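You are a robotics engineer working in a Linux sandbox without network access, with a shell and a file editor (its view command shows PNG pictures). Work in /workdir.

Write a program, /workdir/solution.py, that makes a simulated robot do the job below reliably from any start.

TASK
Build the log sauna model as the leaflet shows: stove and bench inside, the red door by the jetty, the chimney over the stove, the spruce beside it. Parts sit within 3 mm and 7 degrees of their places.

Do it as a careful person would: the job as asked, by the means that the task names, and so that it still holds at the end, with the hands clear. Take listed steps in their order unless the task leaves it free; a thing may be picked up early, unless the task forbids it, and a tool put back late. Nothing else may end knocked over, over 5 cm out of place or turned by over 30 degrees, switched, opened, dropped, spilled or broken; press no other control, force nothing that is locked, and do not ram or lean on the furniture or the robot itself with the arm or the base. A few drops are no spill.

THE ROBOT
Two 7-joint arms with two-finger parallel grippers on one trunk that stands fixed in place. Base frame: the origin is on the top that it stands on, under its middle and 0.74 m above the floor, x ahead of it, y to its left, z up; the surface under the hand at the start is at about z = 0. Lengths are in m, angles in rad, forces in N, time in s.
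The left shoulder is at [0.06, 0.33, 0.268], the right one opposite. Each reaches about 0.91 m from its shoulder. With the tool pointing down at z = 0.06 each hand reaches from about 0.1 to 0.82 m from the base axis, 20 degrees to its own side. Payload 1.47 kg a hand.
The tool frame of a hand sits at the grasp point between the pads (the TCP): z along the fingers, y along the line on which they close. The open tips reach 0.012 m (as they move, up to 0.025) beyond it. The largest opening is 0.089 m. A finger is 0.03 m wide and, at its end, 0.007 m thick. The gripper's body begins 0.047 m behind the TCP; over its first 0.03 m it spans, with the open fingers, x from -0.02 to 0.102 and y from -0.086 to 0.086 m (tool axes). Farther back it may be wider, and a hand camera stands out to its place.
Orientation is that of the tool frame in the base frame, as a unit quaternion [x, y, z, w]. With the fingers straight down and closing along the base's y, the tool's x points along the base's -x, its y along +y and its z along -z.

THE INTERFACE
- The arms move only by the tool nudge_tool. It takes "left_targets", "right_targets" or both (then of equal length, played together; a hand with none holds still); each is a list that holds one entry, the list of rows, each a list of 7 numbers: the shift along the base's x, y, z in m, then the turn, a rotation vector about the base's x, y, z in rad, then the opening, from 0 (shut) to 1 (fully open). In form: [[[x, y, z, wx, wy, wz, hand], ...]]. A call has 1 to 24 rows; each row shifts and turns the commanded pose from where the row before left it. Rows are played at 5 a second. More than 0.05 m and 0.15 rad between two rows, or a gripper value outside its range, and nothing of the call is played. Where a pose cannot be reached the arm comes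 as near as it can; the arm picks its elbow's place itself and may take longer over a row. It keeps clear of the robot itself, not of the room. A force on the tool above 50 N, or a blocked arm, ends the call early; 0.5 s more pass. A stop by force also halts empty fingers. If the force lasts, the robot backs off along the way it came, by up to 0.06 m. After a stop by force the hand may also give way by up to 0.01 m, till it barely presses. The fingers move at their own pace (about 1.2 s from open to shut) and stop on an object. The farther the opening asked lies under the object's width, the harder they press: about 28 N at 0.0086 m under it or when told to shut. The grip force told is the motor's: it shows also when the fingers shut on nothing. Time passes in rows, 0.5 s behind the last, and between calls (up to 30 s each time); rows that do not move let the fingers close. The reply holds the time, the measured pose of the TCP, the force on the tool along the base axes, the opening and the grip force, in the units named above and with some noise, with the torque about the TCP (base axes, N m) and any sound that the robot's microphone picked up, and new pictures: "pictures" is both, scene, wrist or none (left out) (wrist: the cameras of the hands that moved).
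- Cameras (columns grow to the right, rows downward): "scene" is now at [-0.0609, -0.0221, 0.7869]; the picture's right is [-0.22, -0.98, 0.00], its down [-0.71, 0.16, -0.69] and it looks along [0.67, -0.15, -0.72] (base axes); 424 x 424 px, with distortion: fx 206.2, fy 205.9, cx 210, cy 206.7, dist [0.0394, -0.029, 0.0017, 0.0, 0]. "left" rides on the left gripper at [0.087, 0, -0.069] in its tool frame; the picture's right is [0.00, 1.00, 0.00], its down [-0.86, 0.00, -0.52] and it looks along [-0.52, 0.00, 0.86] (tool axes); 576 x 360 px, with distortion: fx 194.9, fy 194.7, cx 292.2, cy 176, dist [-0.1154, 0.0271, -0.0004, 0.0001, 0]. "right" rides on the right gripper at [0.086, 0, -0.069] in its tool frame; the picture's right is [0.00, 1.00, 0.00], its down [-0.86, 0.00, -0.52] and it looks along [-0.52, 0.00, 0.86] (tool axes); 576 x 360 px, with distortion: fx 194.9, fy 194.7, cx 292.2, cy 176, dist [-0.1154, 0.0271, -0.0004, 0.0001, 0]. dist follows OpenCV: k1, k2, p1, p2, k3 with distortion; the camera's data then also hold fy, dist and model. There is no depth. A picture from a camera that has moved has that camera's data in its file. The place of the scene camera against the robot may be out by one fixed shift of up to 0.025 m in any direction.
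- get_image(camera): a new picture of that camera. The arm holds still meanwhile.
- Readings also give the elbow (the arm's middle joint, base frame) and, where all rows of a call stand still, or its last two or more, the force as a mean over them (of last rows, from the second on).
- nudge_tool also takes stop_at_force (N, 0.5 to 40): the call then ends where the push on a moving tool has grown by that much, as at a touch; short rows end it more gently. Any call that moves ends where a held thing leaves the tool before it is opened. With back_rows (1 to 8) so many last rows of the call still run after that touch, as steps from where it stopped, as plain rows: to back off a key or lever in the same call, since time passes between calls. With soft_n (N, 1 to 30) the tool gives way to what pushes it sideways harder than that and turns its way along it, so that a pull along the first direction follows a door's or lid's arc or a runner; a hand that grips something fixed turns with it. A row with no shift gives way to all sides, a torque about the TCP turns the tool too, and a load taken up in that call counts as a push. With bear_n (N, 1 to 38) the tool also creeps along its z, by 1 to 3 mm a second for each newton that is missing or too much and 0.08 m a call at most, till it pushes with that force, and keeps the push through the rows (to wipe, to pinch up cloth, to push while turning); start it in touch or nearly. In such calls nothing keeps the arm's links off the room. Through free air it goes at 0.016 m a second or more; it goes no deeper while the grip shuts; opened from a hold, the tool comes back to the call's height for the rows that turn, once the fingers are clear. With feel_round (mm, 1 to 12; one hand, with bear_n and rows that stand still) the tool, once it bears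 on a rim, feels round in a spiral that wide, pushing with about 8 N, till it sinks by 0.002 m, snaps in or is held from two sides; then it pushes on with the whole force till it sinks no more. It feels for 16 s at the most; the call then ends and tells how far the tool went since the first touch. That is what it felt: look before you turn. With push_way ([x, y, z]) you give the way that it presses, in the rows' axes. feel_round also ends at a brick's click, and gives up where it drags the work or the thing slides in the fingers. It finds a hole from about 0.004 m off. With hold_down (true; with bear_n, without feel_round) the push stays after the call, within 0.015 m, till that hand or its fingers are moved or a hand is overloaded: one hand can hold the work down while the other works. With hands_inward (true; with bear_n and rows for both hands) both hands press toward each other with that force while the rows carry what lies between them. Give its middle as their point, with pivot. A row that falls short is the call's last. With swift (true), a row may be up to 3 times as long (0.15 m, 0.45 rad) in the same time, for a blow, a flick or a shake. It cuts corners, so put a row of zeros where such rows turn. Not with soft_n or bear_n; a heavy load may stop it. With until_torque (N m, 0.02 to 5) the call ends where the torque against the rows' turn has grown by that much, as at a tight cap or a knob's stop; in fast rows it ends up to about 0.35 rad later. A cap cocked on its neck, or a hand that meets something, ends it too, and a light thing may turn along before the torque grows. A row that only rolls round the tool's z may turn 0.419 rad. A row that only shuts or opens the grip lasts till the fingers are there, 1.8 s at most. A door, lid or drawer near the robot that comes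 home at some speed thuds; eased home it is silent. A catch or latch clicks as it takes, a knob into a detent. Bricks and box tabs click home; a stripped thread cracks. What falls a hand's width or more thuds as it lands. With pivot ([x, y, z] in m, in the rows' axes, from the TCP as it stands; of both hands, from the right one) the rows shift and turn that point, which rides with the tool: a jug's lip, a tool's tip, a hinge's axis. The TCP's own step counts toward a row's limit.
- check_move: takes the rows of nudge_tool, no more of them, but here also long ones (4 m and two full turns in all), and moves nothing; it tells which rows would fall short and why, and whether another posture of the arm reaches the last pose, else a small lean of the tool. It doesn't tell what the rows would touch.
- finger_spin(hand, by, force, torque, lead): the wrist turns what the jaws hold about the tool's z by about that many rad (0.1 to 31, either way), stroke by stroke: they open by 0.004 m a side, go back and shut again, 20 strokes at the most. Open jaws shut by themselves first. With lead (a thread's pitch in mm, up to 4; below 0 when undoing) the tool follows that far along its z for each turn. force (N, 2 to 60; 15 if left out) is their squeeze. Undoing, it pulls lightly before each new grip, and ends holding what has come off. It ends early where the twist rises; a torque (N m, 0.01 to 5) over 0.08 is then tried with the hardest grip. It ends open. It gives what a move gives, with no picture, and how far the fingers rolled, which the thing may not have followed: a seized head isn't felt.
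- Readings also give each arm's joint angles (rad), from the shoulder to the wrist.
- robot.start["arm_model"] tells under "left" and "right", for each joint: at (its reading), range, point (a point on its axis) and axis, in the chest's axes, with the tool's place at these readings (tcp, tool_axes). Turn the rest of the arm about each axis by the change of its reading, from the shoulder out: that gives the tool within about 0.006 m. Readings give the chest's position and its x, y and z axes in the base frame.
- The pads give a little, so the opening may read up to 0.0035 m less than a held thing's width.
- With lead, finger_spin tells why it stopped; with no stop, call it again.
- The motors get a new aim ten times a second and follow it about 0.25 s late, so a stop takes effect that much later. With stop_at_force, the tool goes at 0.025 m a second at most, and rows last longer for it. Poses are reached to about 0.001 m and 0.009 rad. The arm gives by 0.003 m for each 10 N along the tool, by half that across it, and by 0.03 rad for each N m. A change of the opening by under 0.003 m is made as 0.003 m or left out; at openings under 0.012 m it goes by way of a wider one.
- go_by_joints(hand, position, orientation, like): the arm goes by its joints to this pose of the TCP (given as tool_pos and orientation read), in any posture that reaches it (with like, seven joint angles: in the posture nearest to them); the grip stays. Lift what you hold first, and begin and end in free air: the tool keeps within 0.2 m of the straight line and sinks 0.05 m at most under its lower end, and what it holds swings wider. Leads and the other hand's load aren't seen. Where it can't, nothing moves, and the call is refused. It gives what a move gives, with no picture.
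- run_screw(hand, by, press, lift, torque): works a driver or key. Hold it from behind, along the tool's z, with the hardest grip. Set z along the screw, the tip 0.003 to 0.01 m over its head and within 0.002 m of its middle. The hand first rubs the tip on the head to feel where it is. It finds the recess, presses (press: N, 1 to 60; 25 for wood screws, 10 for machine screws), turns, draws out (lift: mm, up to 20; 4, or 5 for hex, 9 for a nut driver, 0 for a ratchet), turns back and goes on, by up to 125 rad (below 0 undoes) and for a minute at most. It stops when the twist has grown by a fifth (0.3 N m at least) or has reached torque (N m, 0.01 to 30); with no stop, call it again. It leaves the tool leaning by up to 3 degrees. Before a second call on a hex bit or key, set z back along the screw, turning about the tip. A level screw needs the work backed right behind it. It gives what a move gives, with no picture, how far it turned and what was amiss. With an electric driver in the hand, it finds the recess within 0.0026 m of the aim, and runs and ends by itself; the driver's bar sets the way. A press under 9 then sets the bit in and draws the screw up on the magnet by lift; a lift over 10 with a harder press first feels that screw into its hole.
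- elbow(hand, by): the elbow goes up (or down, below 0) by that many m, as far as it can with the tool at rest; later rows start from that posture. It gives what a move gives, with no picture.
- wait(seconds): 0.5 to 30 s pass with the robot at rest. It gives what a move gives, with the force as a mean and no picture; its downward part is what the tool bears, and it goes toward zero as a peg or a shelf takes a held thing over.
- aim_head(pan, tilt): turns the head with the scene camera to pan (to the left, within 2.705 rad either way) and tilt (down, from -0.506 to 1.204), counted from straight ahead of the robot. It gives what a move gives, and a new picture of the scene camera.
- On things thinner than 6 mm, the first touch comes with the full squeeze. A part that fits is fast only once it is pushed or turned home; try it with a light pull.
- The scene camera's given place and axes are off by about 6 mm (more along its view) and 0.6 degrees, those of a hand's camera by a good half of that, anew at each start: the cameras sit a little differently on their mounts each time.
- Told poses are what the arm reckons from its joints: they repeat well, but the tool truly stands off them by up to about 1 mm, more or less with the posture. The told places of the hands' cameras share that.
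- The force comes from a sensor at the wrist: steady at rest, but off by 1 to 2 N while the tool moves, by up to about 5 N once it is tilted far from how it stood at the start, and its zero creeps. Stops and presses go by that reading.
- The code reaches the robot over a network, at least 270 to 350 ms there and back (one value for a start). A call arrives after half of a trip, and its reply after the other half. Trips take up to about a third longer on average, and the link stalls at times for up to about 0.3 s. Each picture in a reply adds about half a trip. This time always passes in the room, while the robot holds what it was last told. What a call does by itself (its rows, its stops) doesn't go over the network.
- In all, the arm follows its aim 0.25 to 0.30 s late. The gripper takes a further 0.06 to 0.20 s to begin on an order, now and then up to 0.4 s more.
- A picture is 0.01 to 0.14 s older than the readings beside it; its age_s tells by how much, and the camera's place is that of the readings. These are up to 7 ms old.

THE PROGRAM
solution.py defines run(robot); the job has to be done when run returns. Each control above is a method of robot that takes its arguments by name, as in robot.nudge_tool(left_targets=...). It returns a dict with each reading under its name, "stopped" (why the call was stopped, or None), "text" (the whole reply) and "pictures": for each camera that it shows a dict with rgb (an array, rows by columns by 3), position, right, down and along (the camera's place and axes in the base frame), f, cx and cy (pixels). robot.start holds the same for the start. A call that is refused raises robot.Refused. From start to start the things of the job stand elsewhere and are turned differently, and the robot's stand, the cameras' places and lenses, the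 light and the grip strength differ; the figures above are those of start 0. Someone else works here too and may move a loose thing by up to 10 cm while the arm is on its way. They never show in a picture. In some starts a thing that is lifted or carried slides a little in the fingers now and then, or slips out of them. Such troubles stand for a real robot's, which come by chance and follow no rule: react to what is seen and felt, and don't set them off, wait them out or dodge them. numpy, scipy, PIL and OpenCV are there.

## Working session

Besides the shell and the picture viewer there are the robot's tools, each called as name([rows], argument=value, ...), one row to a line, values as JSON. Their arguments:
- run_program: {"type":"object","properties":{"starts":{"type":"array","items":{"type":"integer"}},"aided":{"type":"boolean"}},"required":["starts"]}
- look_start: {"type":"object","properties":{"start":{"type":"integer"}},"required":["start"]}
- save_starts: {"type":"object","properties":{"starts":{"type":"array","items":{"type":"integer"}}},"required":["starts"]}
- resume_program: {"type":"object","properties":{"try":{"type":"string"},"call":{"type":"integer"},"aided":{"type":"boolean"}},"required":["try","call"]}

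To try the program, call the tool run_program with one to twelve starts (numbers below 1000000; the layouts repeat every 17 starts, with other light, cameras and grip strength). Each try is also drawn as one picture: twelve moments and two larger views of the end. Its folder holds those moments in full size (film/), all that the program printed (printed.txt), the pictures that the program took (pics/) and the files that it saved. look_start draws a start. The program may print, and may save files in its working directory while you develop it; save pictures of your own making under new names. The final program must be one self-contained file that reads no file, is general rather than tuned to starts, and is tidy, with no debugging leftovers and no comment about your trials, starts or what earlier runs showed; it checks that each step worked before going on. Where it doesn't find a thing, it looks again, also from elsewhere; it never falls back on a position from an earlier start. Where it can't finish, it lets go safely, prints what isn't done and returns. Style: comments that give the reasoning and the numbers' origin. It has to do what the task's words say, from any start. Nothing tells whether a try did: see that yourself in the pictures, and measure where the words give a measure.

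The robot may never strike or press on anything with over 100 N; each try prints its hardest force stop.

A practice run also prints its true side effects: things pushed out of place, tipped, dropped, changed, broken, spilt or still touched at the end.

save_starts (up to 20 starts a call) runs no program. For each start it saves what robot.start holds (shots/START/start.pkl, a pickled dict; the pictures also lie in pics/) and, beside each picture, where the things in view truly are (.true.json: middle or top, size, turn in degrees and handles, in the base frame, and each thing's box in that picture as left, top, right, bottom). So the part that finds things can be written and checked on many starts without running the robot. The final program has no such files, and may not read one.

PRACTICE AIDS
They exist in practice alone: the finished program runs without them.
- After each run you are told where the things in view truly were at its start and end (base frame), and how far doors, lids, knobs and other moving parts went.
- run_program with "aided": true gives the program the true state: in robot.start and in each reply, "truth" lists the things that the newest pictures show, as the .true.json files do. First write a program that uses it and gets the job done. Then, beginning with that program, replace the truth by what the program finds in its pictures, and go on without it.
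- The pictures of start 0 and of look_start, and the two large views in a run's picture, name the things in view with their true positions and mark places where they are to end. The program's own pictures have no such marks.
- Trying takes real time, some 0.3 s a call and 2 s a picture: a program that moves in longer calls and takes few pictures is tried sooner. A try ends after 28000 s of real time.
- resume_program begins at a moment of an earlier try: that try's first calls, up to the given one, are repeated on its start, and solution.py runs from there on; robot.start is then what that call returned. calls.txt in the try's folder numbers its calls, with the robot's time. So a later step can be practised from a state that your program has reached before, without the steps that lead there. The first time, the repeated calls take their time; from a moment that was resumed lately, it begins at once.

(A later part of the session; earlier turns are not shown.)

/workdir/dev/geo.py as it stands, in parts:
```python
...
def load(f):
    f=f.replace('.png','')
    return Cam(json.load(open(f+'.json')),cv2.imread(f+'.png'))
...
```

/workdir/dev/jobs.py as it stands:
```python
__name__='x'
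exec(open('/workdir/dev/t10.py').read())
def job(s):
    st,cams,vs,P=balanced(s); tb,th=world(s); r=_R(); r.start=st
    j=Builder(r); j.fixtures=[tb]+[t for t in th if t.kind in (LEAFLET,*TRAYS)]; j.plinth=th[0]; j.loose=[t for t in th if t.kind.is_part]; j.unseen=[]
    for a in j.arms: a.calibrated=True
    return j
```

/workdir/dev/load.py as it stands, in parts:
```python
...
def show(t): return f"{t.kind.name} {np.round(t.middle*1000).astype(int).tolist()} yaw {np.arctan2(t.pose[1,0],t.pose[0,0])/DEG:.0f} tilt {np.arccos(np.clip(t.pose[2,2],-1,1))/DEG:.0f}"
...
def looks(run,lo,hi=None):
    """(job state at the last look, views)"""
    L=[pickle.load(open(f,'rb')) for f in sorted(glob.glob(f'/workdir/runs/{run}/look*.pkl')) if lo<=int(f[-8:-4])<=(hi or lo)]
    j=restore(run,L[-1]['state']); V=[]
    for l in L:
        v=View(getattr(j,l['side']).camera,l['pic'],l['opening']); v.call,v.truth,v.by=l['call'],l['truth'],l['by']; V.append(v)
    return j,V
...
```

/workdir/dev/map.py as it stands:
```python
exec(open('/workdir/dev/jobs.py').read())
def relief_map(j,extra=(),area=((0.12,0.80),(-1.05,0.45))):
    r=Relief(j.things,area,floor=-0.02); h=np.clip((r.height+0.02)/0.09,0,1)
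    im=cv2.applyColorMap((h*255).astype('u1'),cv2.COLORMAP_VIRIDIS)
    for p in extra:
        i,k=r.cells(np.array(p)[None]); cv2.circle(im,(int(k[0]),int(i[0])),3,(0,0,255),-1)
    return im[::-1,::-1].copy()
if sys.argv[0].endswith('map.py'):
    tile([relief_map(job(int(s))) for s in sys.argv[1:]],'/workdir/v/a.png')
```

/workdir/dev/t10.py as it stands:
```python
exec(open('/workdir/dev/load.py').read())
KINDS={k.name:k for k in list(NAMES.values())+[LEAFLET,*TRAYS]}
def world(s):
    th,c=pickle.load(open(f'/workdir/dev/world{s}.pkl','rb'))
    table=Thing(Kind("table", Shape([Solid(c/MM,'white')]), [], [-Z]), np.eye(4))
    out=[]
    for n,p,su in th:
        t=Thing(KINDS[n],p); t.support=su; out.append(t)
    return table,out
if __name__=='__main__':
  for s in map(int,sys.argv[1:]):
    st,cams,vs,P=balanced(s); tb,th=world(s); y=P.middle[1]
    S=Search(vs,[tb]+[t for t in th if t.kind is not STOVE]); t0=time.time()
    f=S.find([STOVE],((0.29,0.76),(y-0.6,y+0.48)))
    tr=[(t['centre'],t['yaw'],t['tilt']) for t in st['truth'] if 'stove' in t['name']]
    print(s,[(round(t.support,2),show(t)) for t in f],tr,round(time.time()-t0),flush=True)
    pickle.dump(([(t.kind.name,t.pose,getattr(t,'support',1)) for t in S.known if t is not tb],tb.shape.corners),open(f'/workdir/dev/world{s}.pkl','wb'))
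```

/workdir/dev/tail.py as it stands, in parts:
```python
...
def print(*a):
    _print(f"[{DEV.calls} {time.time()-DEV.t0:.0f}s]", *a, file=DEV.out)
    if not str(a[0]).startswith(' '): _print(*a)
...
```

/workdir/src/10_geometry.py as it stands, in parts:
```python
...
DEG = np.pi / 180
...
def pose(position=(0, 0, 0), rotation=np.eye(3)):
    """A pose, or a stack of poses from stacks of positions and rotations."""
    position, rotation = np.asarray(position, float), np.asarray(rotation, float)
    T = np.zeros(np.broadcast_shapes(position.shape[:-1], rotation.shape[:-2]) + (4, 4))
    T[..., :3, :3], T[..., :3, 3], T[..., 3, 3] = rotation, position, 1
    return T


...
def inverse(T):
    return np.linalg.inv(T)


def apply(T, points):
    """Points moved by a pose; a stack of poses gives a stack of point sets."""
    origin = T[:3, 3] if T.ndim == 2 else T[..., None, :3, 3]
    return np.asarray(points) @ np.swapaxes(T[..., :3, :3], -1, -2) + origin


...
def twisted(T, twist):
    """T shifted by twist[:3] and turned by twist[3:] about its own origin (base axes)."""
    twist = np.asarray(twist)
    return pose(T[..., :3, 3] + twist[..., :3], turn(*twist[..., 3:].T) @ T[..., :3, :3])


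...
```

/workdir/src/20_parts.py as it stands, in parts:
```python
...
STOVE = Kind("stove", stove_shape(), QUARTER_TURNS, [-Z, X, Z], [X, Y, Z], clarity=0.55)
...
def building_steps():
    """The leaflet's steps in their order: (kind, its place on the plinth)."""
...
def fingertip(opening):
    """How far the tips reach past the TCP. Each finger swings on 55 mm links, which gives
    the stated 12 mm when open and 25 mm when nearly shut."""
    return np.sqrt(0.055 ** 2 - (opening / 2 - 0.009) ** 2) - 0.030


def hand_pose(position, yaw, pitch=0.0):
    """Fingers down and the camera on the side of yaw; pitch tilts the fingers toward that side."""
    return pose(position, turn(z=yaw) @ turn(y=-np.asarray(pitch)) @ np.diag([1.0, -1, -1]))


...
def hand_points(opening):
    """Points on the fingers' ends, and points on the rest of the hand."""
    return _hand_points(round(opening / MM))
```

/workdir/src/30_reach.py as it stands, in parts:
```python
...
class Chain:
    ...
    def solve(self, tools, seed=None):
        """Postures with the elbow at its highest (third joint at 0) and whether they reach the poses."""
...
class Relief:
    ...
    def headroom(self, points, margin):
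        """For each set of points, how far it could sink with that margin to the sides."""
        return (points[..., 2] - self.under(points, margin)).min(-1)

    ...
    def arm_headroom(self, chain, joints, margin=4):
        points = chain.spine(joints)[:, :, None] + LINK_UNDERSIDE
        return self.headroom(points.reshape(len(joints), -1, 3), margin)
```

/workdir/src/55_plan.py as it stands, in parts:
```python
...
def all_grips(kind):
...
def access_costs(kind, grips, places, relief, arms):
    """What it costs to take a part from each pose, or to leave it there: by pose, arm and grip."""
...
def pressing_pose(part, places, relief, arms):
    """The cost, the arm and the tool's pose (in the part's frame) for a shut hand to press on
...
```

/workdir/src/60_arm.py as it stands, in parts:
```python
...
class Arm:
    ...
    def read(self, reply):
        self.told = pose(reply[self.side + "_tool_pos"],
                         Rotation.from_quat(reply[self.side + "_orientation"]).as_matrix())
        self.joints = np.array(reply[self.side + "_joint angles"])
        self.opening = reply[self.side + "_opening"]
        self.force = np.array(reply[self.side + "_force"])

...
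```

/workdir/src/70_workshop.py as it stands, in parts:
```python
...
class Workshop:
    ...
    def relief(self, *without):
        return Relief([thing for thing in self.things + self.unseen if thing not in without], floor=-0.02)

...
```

View /workdir/v/a.png

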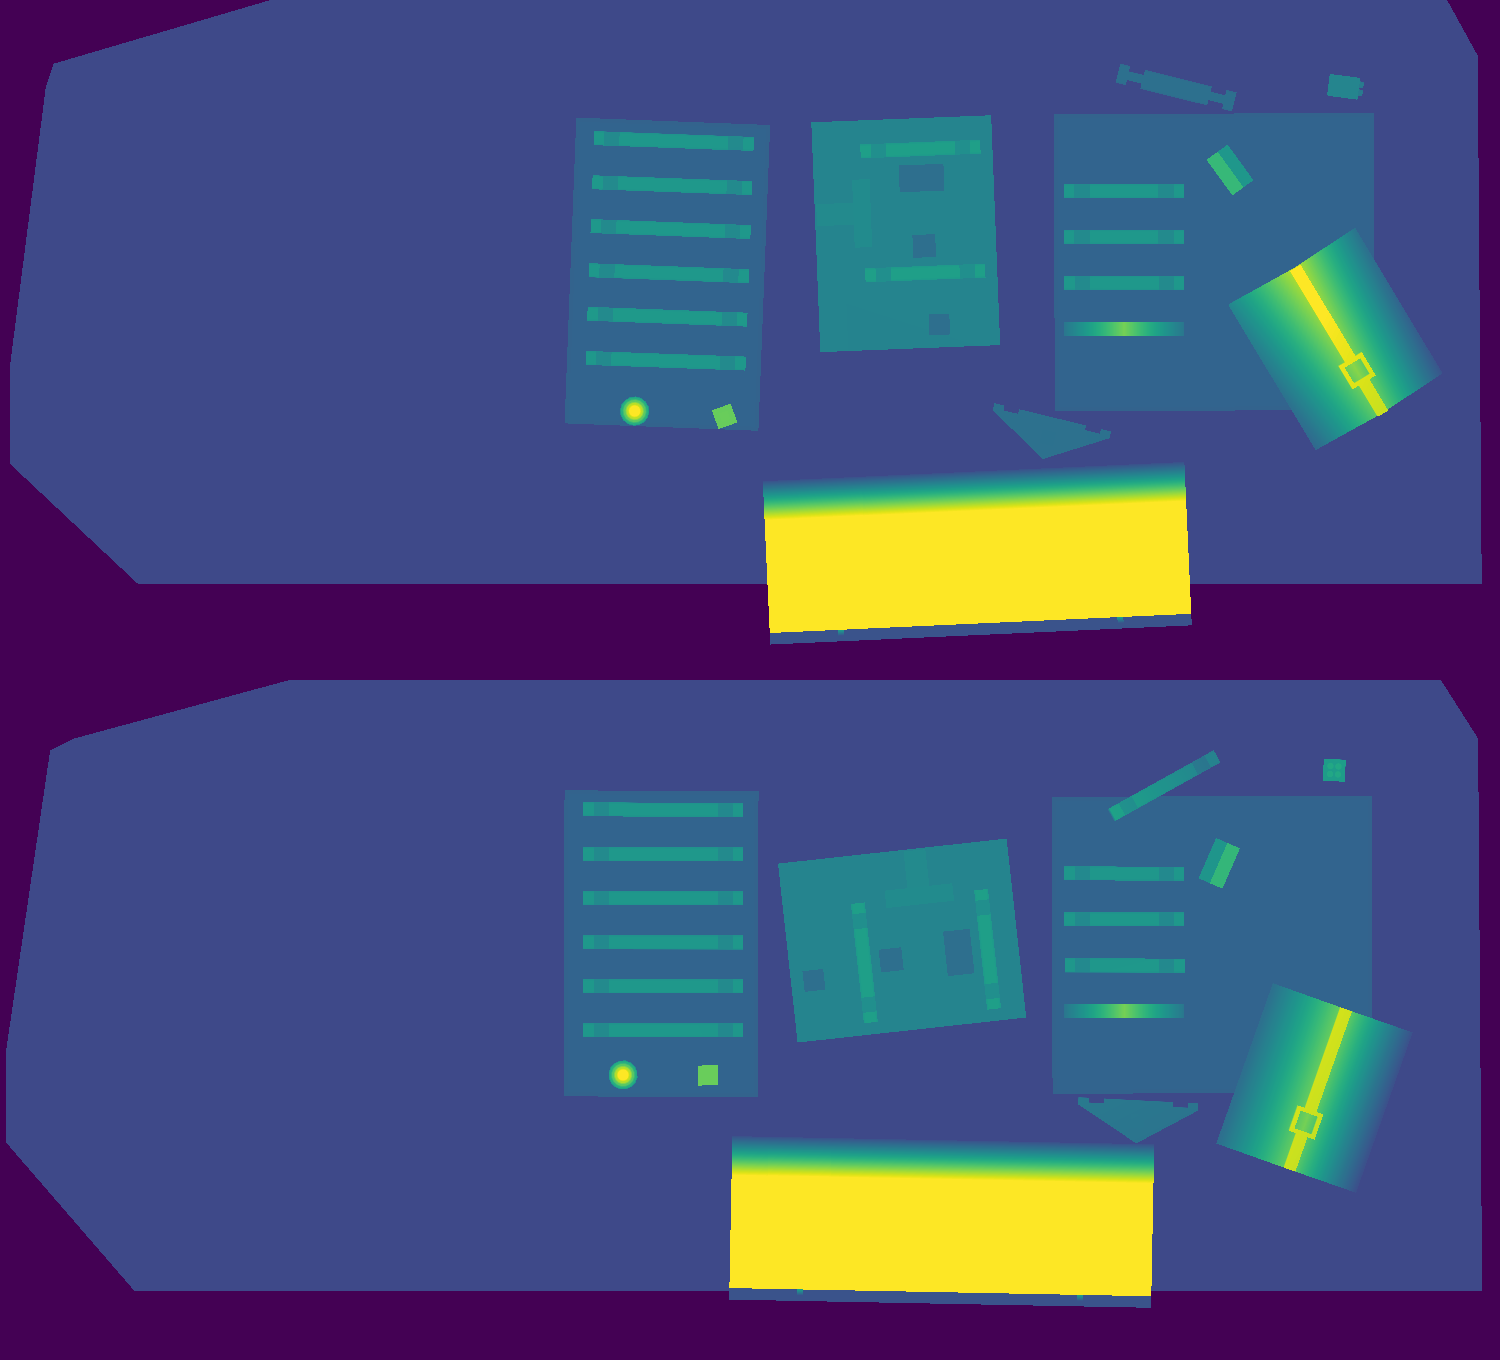

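```bash
cd /workdir; cat > dev/t9.py <<'E'
exec(open('/workdir/dev/jobs.py').read())
B=building_steps()
j=job(29); part=[t for t in j.loose if t.kind is STOVE][0]; rel=j.relief(part); print(show(part))
print(pressing_pose(part,part.pose[None],rel,j.arms)[:2])
ch=j.right.chain
for yaw in (-30,-41,-50):
  for pitch in (45,50,55,60,65,70):
    t=hand_pose([0,0,0],yaw*DEG,pitch*DEG); t=pose(part.middle+[0,0,.011],t[:3,:3])@pose(0.016*X-fingertip(0)*Z)
    q,ok=ch.solve(t[None]); pads,rest=(apply(t[None],p) for p in hand_points(0))
    print(yaw,pitch,ok,q.round(2),rel.arm_headroom(ch,q).round(3),rel.headroom(pads,3).round(3),rel.headroom(rest,6).round(3))
g=all_grips(STOVE)
for dy in (0,.02,.04,.06):
  row=[]
  for yw in (0,15,30,45,60,-15,-30):
    P=twisted(pose(part.middle),[0,dy,0,0,0,yw*DEG])@inverse(pose(part.middle))@part.pose
    a=access_costs(STOVE,g,P[None],rel,j.arms); row.append((int(np.isfinite(a).sum()),round(float(a.min()),1)))
  print(dy,row)
E
python dev/t9.py
```

```text
stove [712, -896, 10] yaw 64 tilt 90
(np.float64(inf), <x.Arm object at 0x7fc6f3fec050>)
-30 45 [ True] [[-0.72  1.36  0.    0.72  0.45  0.32 -0.57]] [-0.009] [0.021] [0.042]
-30 50 [ True] [[-0.69  1.33  0.    0.81  0.75  0.19 -0.85]] [-0.003] [0.021] [0.039]
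-30 55 [ True] [[-0.67  1.33  0.    0.81  1.16  0.13 -1.24]] [-0.005] [0.021] [0.036]
-30 60 [ True] [[-0.66  1.34  0.    0.77  1.61  0.12 -1.68]] [-0.007] [0.021] [0.031]
-30 65 [ True] [[-0.68  1.33  0.    0.75  2.04  0.16 -2.11]] [-0.005] [0.021] [0.021]
-30 70 [ True] [[-0.71  1.3   0.    0.81  2.38  0.25 -2.46]] [0.] [0.021] [0.005]
-41 45 [ True] [[-0.71  1.34  0.    0.78 -0.    0.24  0.  ]] [-0.006] [0.021] [0.042]
-41 50 [ True] [[-0.72  1.31  0.    0.9  -0.01  0.06  0.01]] [-0.001] [0.021] [0.039]
-41 55 [ True] [[-0.71  1.31  0.    0.96  0.01 -0.1  -0.01]] [-0.001] [0.021] [0.033]
-41 60 [ True] [[-0.71  1.34  0.    0.99  0.01 -0.24 -0.01]] [-0.005] [0.021] [0.021]
-41 65 [ True] [[-0.71  1.38  0.    0.98  0.   -0.36 -0.  ]] [-0.012] [0.021] [0.008]
-41 70 [ True] [[-0.71  1.44  0.    0.94  0.   -0.47 -0.  ]] [-0.02] [0.021] [-0.005]
-50 45 [ True] [[-0.71  1.36  0.    0.73 -0.39  0.29  0.49]] [-0.008] [0.021] [0.042]
-50 50 [ True] [[-0.74  1.33  0.    0.82 -0.69  0.16  0.77]] [-0.003] [0.021] [0.039]
-50 55 [ True] [[-0.77  1.33  0.    0.81 -1.12  0.1   1.18]] [-0.004] [0.021] [0.033]
-50 60 [ True] [[-0.78  1.35  0.    0.75 -1.6   0.08  1.65]] [-0.006] [0.021] [0.021]
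-50 65 [False] [[-0.56  1.49  0.    0.69  1.08 -0.32 -0.92]] [-0.031] [0.021] [0.008]
-50 70 [ True] [[-0.58  1.53  0.    0.73  0.72 -0.43 -0.57]] [-0.036] [0.021] [-0.01]
0 [(0, inf), (0, inf), (0, inf), (7, 2.8), (8, 2.6), (0, inf), (0, inf)]
0.02 [(5, 4.0), (0, inf), (5, 3.1), (15, 2.0), (18, 1.8), (12, 2.9), (5, 2.7)]
0.04 [(13, 2.7), (0, inf), (40, 2.5), (21, 1.4), (22, 1.3), (8, 2.0), (8, 1.9)]
0.06 [(20, 1.8), (6, 4.0), (47, 2.1), (45, 1.3), (32, 0.7), (18, 1.4), (13, 1.3)]
```

```bash
cd /workdir; cut -c1-190 runs/011_start0/log.txt | sed -n '28,175p'
```

```text
[70 254s]    find_near spruce -> spruce [369, 253, 11] yaw 6 tilt 102 s0.65
[82 286s]    find_near stove -> stove [670, -541, 26] yaw 92 tilt 0 s0.41
[82 287s]    take right bench [621, -490, 25] yaw 102 tilt 0 s0.69 cost 1.7 final True handover False slant [0, 0] grip [-6.  0. 47.] w 14
[86 298s]    confirm bench [621, -490, 25] yaw 103 tilt 0 s0.71 [ 0.2  0.2 -0.1  0.2  0.7 16.6] 0
[111 368s]    find_near bench -> bench [627, -588, 24] yaw 105 tilt 1 s0.62
[111 368s] the fingers did not close on the bench as they should
[111 368s]  == step 0 bench
[111 368s]    take right bench [627, -588, 24] yaw 105 tilt 1 s0.62 cost 1.7 final True handover False slant [1, 0] grip [-6.  0. 47.] w 14
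[114 377s]    confirm bench [627, -588, 25] yaw 105 tilt 1 s0.62 [-0.2  0.2  0.3  0.4 -0.2  1.4] 0
[125 404s]    load 0.88 0.9 [-0.   0.   0.   0.7  0.1 -0.4] [  0.4   0.1  -2.    1.1 -39.    0.8]
[125 404s]    plinth 0.94 [-1.1 -1.9  0.  -0.   0.   9.6]
[129 415s]      stopped: stopped in row 5 (right hand): the force on the tool changed by as much as was asked; the commanded pose now lies on the row's line, as far along as t
[129 415s]    short 0.6 [-0.1  0.2  0.6  2.5  0.8  0.2] [-0.1  0.1  1.1]
[133 422s]    put 0.97 [-0.3  0.1  0.6 -7.   1.7  1. ]
[133 422s]  == step 1 stove
[133 423s]    take right stove [670, -541, 26] yaw 92 tilt 0 s0.41 cost 1.6 final True handover False slant [0, 0] grip [-5. -0. 38.] w 22
[137 432s]    confirm stove [671, -540, 26] yaw 92 tilt 0 s0.53 [ 0.1  0.4 -0.3  1.5  0.2 -2.8] 0
[148 462s]    load 0.7 0.66 [-0.1 -0.  -0.  -0.3 -1.  -0.1] [ -0.8  -0.    0.3  -0.3 -20.4  -0.2]
[148 462s]    plinth 0.95 [ 0.1 -0.4 -0.   0.   0.  -0.2]
[152 472s]    short -1.5 [ 0.6  0.2 -0.8  4.8 -7.1  2. ] [0.1 0.4 1.3]
[156 479s]    put 0.88 [ 0.6  0.7 -0.7 10.3  0.6  4.4]
[156 479s]  == step 2 door log
[156 480s]    take right door log [493, 84, 18] yaw 90 tilt 0 s0.59 cost 1.6 final True handover False slant [0, 0] grip [ 0. -0. 23.] w 16
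[160 489s]    confirm door log [493, 84, 19] yaw 90 tilt 0 s0.87 [ 0.8  0.1  1.1  1.3 -0.1  1.7] 0.55
[171 516s]    load 0.93 0.93 [ 0.  -0.  -0.   0.5 -0.7 -0.2] [ 0.1 -0.  -0.1  0.4 -0.2 -0.3]
[171 517s]    plinth 0.95 [-0.2 -0.2  0.  -0.   0.   0.5]
[175 527s]      stopped: stopped in row 5 (right hand): the force on the tool changed by as much as was asked; the commanded pose now lies on the row's line, as far along as t
[175 527s]    short 0.6 [ 0.3 -0.3  0.6  5.6 -4.9  1.2] [0.  0.4 0.9]
[179 534s]    put 0.94 [ 0.8  0.3  0.6  2.8 -3.8  2.2]
[179 534s]  == step 3 long log
[179 535s]    take right long log [449, 83, 18] yaw 90 tilt 0 s0.66 cost 1.4 final True handover False slant [0, 0] grip [ 0. -0. 19.] w 14
[183 542s]    confirm long log [450, 83, 19] yaw 90 tilt 0 s0.86 [ 0.7  0.1  0.8 -0.9 -0.2 -1.9] -0.59
[194 570s]    load 0.93 0.93 [-0.   0.   0.1  0.2 -0.8 -0.2] [-0.1  0.   0.3  0.2 -2.9 -0.1]
[194 570s]    plinth 0.9 [-0.2  0.5 -0.   0.   0.   0.6]
[198 581s]      stopped: stopped in row 5 (right hand): the force on the tool changed by as much as was asked; the commanded pose now lies on the row's line, as far along as t
[198 581s]    short 0.4 [-0.   0.2  0.4 -3.2  0.3  1.7] [0.2 0.1 0.4]
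[202 588s]    put 0.94 [ 0.4  0.5  0.4 -3.  -1.2  5.5]
[202 588s]  == step 4 short log
[202 589s]    take right short log [555, -378, 19] yaw 91 tilt 0 s0.63 cost 6.5 final True handover False slant [30, 30] grip [-31.  -0.  33.] w 14
[206 598s]    confirm short log [555, -379, 19] yaw 92 tilt 0 s0.76 [ 0.  -0.8  0.3  1.4 -0.3  3.1] 0
[217 624s]    load 0.91 0.92 [-0.  -0.   0.   0.2  0.1 -0.5] [-0.3 -0.   0.3  0.1 -0.8 -0.5]
[217 624s]    plinth 0.92 [0.1 0.2 0.  0.  0.  0.3]
[221 635s]      stopped: stopped in row 5 (right hand): the force on the tool changed by as much as was asked; the commanded pose now lies on the row's line, as far along as t
[221 635s]    short 0.6 [-0.4 -0.6  0.6 -7.5  3.1 -0.9] [0.8 0.7 0.6]
[225 642s]    put 0.92 [-0.6 -0.7  0.8 -5.3  1.4 -4.1]
[225 642s]  == step 5 short log
[225 643s]    take right short log [600, -377, 18] yaw 92 tilt 0 s0.66 cost 3.9 final True handover False slant [15, 15] grip [23. -0. 28.] w 14
[228 649s]    confirm short log [601, -377, 19] yaw 92 tilt 0 s0.87 [ 0.8 -0.6  0.8  0.7  0.1  0.3] 0
[239 674s]    load 0.94 0.95 [-0.  -0.   0.  -0.9 -0.6 -1.2] [-0.  -0.   0.1 -0.9 -1.7 -1.4]
[239 674s]    plinth 0.95 [ 0.6 -0.2 -0.   0.   0.  -0.3]
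[243 685s]      stopped: stopped in row 5 (right hand): the force on the tool changed by as much as was asked; the commanded pose now lies on the row's line, as far along as t
[243 685s]    short 0.4 [-0.1 -0.2  0.4  5.9  2.4 -4.6] [0.1 0.3 0.5]
[247 692s]    put 0.96 [-0.3 -0.2  0.5  5.5 -1.8 -3.7]
[247 692s]  == step 6 door log
[247 693s]    take right door log [581, 84, 18] yaw 90 tilt 1 s0.56 cost 1.4 final True handover False slant [1, 0] grip [ 0. -0. 19.] w 16
[250 700s]    confirm door log [581, 83, 18] yaw 90 tilt 1 s0.87 [ 0.5 -0.1  0.8  1.4  0.1  3.6] 0.62
[261 727s]    load 0.89 0.89 [ 0.  -0.  -0.  -0.  -1.  -0.5] [ 0.1 -0.  -0.2  0.  -1.  -0.7]
[261 727s]    plinth 0.95 [-0.6 -0.4  0.   0.   0.  -0.7]
[265 738s]    short -1.5 [ 0.6  0.6  0.2  7.1 -1.   1.1] [-0.3  0.1  3.3]
[269 746s]    put 0.97 [-0.2  0.6  0.4  6.5  0.8  0.1]
[269 746s]  == step 7 long log
[269 747s]    take right long log [625, 85, 20] yaw 90 tilt 0 s0.65 cost 1.9 final True handover False slant [15, 15] grip [-6. -0. 22.] w 14
[272 755s]    confirm long log [626, 83, 19] yaw 90 tilt 0 s0.88 [ 0.6 -2.4 -0.6 -1.1  0.3  2.4] -0.52
[283 784s]    load 0.72 0.93 [0.2 0.  0.2 0.5 0.2 0. ] [ 0.  -0.   1.4 -0.1 -3.5 -0.1]
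[283 784s]    plinth 0.97 [ 0.1  0.6 -0.  -0.   0.   0.5]
[287 794s]      stopped: stopped in row 5 (right hand): the force on the tool changed by as much as was asked; the commanded pose now lies on the row's line, as far along as t
[287 794s]    short 1.2 [ 0.3  0.6  1.2  1.3  1.2 -1.9] [0.5 0.4 0.8]
[291 802s]    put 0.94 [-0.2  0.6  1.2  0.6  1.4 -2.2]
[291 802s]  == step 8 short log
[291 803s]    take right short log [508, -379, 19] yaw 91 tilt 1 s0.64 cost 1.3 final True handover False slant [1, 0] grip [ 0. -0. 18.] w 14
[294 811s]    confirm short log [509, -380, 19] yaw 92 tilt 1 s0.83 [ 0.4 -0.4  0.5  0.1 -0.1  2.9] 0
[305 838s]    load 0.95 0.95 [-0.   0.  -0.   0.1 -1.  -0.6] [-0.2  0.   0.2  0.1 -3.6 -0.7]
[305 838s]    plinth 0.94 [-0.5 -0.3 -0.  -0.   0.  -0.4]
[309 850s]      stopped: stopped in row 5 (right hand): the force on the tool changed by as much as was asked; the commanded pose now lies on the row's line, as far along as t
[309 850s]    short 1.1 [ 0.5 -0.2  1.1 -2.9  0.9  6.5] [-0.2  0.   1.1]
[313 857s]    put 0.93 [ 0.6 -0.3  1.2 -2.2  0.9  5.7]
[313 857s]  == step 9 short log
[313 858s]    take right short log [647, -332, 18] yaw 97 tilt 0 s0.57 cost 1.3 final True handover False slant [0, 0] grip [ 0. -0. 18.] w 14
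[316 865s]    confirm short log [648, -332, 18] yaw 97 tilt 0 s0.86 [ 0.5 -0.3  0.6 -0.6 -0.2 -0.6] 0
[327 892s]    load 0.94 0.98 [-0.   0.  -0.1 -0.2 -0.4  0.3] [ 0.1  0.  -0.5 -0.2 -1.4  0.1]
[327 892s]    plinth 0.97 [ 0.8 -0.3 -0.  -0.   0.   0.4]
[331 903s]      stopped: stopped in row 5 (right hand): the force on the tool changed by as much as was asked; the commanded pose now lies on the row's line, as far along as t
[331 903s]    short 2.6 [ 0.5 -0.5  2.6 -0.5 -2.3 -1.6] [ 0.1  0.3 -0.1]
[333 965s]    felt [  2.8   1.6   0.3   2.6 -10.3   7.7] [-2.4  2.2  5.3]
[337 975s]    put 0.92 [2.5 1.5 0.6 5.2 2.6 6.9]
[337 975s]  == step 10 door log
[337 976s]    take right door log [669, 84, 18] yaw 90 tilt 0 s0.73 cost 3.1 final True handover False slant [15, 15] grip [-6. -0. 22.] w 16
[340 984s]    confirm door log [669, 84, 19] yaw 90 tilt 0 s0.87 [-0.  -0.1  0.3 -0.1 -0.5 -1. ] 0.63
[350 1009s]    load 0.85 0.85 [ 0.  -0.  -0.   0.5 -0.6 -0.2] [ 0.  -0.  -0.   0.5 -0.8 -0.3]
[350 1009s]    plinth 0.97 [-0.4  0.1 -0.   0.   0.   0.5]
[354 1022s]      stopped: stopped in row 5 (right hand): the force on the tool changed by as much as was asked; the commanded pose now lies on the row's line, as far along as t
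[354 1022s]    short 1.2 [ 0.8  0.3  1.2 -3.1  1.  -0.4] [0.  0.3 1.3]
[358 1030s]    put 0.89 [ 0.7  0.3  1.2 -1.3  1.6  1.9]
[358 1030s]  == step 11 long log
[358 1031s]    take right long log [537, 84, 18] yaw 90 tilt 0 s0.62 cost 1.4 final True handover False slant [0, 0] grip [ 0. -0. 19.] w 14
[361 1039s]    confirm long log [537, 83, 19] yaw 90 tilt 0 s0.89 [ 0.7 -0.5  1.1  1.2  0.1  6.6] -0.62
[372 1065s]    load 0.88 0.88 [ 0.   0.  -0.   0.2 -0.9  0. ] [ 0.1  0.  -0.1  0.2 -0.3 -0. ]
[372 1065s]    plinth 0.99 [-0.1  0.5 -0.   0.   0.  -0.2]
[376 1076s]      stopped: stopped in row 4 (right hand): the force on the tool changed by as much as was asked; the commanded pose now lies on the row's line, as far along as t
[376 1076s]    short 0.9 [1.3 0.5 0.9 0.  2.1 2.7] [0.3 0.2 0.6]
[380 1085s]    put 0.92 [ 0.2  0.4  1.1 -2.4 -0.   1.9]
[380 1085s]  == step 12 gable
[380 1086s]    take right gable [463, -380, 31] yaw 91 tilt 0 s0.66 cost 0.9 final True handover False slant [0, 0] grip [ 0. -0. 32.] w 14
[383 1093s]    confirm gable [462, -381, 31] yaw 92 tilt 0 s0.84 [-0.9 -0.5 -0.2 -1.7 -0.4 12.4] 0
[393 1117s]    load 0.95 0.91 [-0.   0.   0.   0.  -0.5  0.6] [ -0.5   0.    0.3   0.  -14.2   0.3]
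[393 1117s]    plinth 0.96 [ 0.  -0.2 -0.  -0.   0.  -1. ]
[397 1130s]      stopped: stopped in row 5 (right hand): the force on the tool changed by as much as was asked; the commanded pose now lies on the row's line, as far along as t
[397 1130s]    short 1.3 [ 0.7  0.2  1.3 -1.6  0.3 -0.6] [0.3 0.5 0.8]
[401 1139s]    put 0.96 [ 0.3  0.2  1.4 -0.5  4.3  2.4]
[401 1139s]  == step 13 gable
[401 1140s]    take right gable [418, -382, 31] yaw 91 tilt 0 s0.59 cost 1.0 final True handover False slant [0, 0] grip [ 0. -0. 32.] w 14
[405 1151s]    confirm gable [417, -381, 31] yaw 92 tilt 0 s0.84 [-0.7  0.9  0.2  1.  -0.  12.4] 0
[416 1181s]    load 0.9 0.96 [ 0.   0.  -0.   0.3 -0.1 -0.5] [ -0.5  -0.    1.    0.3 -11.8  -0.7]
[416 1181s]    plinth 0.97 [ 0.8 -0.1  0.  -0.  -0.   0.4]
[420 1194s]      stopped: stopped in row 5 (right hand): the force on the tool changed by as much as was asked; the commanded pose now lies on the row's line, as far along as t
[420 1194s]    short 2.2 [-0.4 -0.2  2.2 -1.8  2.8  1.1] [0.6 0.4 0.8]
[422 1271s]    felt [ 1.4 -3.1  1.5  2.2 -2.  -6.3] [2.7 2.2 6.8]
[426 1282s]    put 0.93 [ 0.6 -2.9  1.3  0.6 -4.7 -3.7]
[426 1282s]  == step 14 roof
[426 1283s]    take right roof [390, -571, 34] yaw 89 tilt 4 s0.59 cost 1.7 final True handover False slant [4, 0] grip [ 0. -0. 72.] w 12
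[430 1292s]    confirm roof [390, -571, 34] yaw 89 tilt 4 s0.71 [-0.  -0.5 -0.1  2.3 -1.   0.6] 0
[441 1321s]    load 0.88 0.89 [ 0.   0.   0.   0.4 -0.4 -0. ] [ 0.   0.   0.1  0.4 -0.6 -0. ]
[441 1321s]    plinth 1.0 [-0.8  0.3 -0.   0.  -0.  -0.2]
[445 1335s]      stopped: stopped in row 5 (right hand): the force on the tool changed by as much as was asked; the commanded pose now lies on the row's line, as far along as t
[445 1335s]    short 1.4 [ 0.5 -0.5  1.4  5.9 -2.   2. ] [0.2 0.3 0.7]
[449 1343s]    put 0.9 [ 0.4 -0.6  1.   3.5  0.5  1.8]
[449 1343s]  == step 15 spruce
[449 1356s]    take right spruce [369, 253, 11] yaw 6 tilt 102 s0.65 cost 23.3 final True handover True slant [3, 105] grip [-13. -13.   8.] w 29
[452 1375s]    confirm spruce [369, 253, 12] yaw 5 tilt 102 s0.63 [-0.3  0.1  0.2 -0.9 -0.4 -3.6] 0
[460 1394s] the robot refused a move: it found no way there; nothing moved
[460 1394s] end: built 15 1394s cpu 122s
```

```bash
cd /workdir; head -27 runs/011_start0/log.txt | cut -c1-150; cat > dev/t9.py <<'E'
exec(open('/workdir/dev/load.py').read())
j,V=looks('011_start0',0,82)
for v in V:
    if v.by in('look_at',): print(v.call,v.by,'L' if v.camera is j.left.camera else 'R',(v.pose[:3,3]*1000).round(),v.tool[:3,0].round(2),v.tool[:3,2].round(2))
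t=[t for v in V for t in (v.truth or []) if 'plinth' in t['name']][0]; print(t['centre'],t['yaw'])
E
python dev/t9.py; sed -n 1,200p runs/011_start0/printed.txt | tail -5 | cut -c1-300
```

```text
[13 46s]    calibrated right [ 2.552 -2.953 -8.943 -8.936  2.585 -0.415]
[38 97s]    calibrated left [ 1.619 -1.483 -0.235 -4.8   -5.237  7.212]
[40 152s]    table [461, -133, 0] yaw 0 tilt 0 s0.00 0
[40 152s]    leaflet [245, -189, 130] yaw 4 tilt 0 s0.49 0
[40 152s]    narrow tray [535, 85, 4] yaw 0 tilt 0 s0.59 0
[40 152s]    wide tray [531, -469, 4] yaw 2 tilt 0 s0.38 0
[40 152s]    plinth [487, -159, 15] yaw 86 tilt 0 s0.51 0
[40 152s]    roof [391, -571, 35] yaw 88 tilt 4 s0.41 0
[40 152s]    long log [449, 83, 18] yaw 90 tilt 0 s0.66 -0.52
[40 152s]    long log [625, 85, 20] yaw 90 tilt 0 s0.65 -0.67
[40 152s]    long log [537, 84, 18] yaw 90 tilt 0 s0.62 -0.68
[40 152s]    door log [493, 84, 18] yaw 90 tilt 0 s0.59 0.46
[40 152s]    door log [581, 84, 18] yaw 90 tilt 1 s0.56 0.46
[40 152s]    door log [670, 84, 17] yaw 90 tilt 1 s0.50 0.37
[40 152s]    bench [621, -490, 25] yaw 102 tilt 0 s0.69 0
[40 152s]    gable [463, -380, 31] yaw 91 tilt 0 s0.66 0
[40 152s]    short log [600, -377, 18] yaw 92 tilt 0 s0.66 0
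[40 152s]    short log [555, -378, 19] yaw 91 tilt 0 s0.63 0
[40 152s]    short log [508, -379, 19] yaw 91 tilt 1 s0.64 0
[40 152s]    short log [647, -332, 18] yaw 97 tilt 0 s0.57 0
[40 152s]    gable [418, -382, 31] yaw 91 tilt 0 s0.59 0
[40 152s]    spruce [367, 254, 10] yaw 5 tilt 102 s0.44 0
[40 152s]    chimney [389, 18, 29] yaw -4 tilt 0 s0.72 0
[40 152s]    stove [671, -541, 27] yaw 2 tilt 0 s0.47 0
[40 152s]  == step 0 bench
[47 194s]    find_near roof -> roof [390, -571, 34] yaw 89 tilt 4 s0.59
[58 224s]    find_near door log -> door log [669, 84, 18] yaw 90 tilt 0 s0.73
9 look_at R [ 551. -163.  220.] [1. 0. 0.] [ 0. -0. -1.]
11 look_at R [ 366. -154.  197.] [-0.89  0.39 -0.21] [ 0.28  0.11 -0.96]
13 look_at R [ 400. -245.  196.] [-0.35 -0.91 -0.21] [ 0.27  0.11 -0.96]
34 look_at L [ 549. -162.  214.] [ 1. -0.  0.] [ 0. -0. -1.]
36 look_at L [ 385. -116.  193.] [-0.98 -0.03 -0.19] [ 0.19 -0.23 -0.95]
38 look_at L [ 460. -218.  214.] [-0.38 -0.92  0.  ] [ 0. -0. -1.]
43 look_at R [ 460. -575.  216.] [ 1.  0. -0.] [-0.  0. -1.]
45 look_at R [ 285. -566.  197.] [-0.91 -0.4  -0.15] [ 0.24 -0.18 -0.96]
47 look_at R [ 352. -474.  197.] [ 0.02  0.98 -0.18] [ 0.24 -0.17 -0.96]
50 look_at R [690.  26. 188.] [ 0.9  -0.4   0.16] [ 0.24  0.17 -0.96]
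54 look_at R [568.  86. 166.] [-0.9   0.4  -0.16] [ 0.24  0.16 -0.96]
58 look_at R [595. -34. 132.] [ 0.08 -0.94 -0.32] [ 0.46  0.32 -0.83]
62 look_at R [436. 251. 160.] [ 1. -0.  0.] [ 0. -0. -1.]
66 look_at R [283. 194. 137.] [-0.91 -0.35 -0.23] [ 0.14  0.26 -0.96]
70 look_at R [343. 318. 160.] [-0.38  0.92 -0.  ] [-0. -0. -1.]
74 look_at R [ 738. -543.  171.] [1.   0.01 0.01] [ 0.01  0.   -1.  ]
78 look_at R [ 569. -552.  149.] [-0.89 -0.4  -0.22] [ 0.28 -0.09 -0.96]
82 look_at R [ 634. -458.  158.] [ 0.01  1.   -0.1 ] [ 0.28 -0.1  -0.96]
[0.486, -0.16, 0.015] 87.0
the fingers did not close on the bench as they should
the robot refused a move: it found no way there; nothing moved
end: built 15 1394s cpu 122s
```

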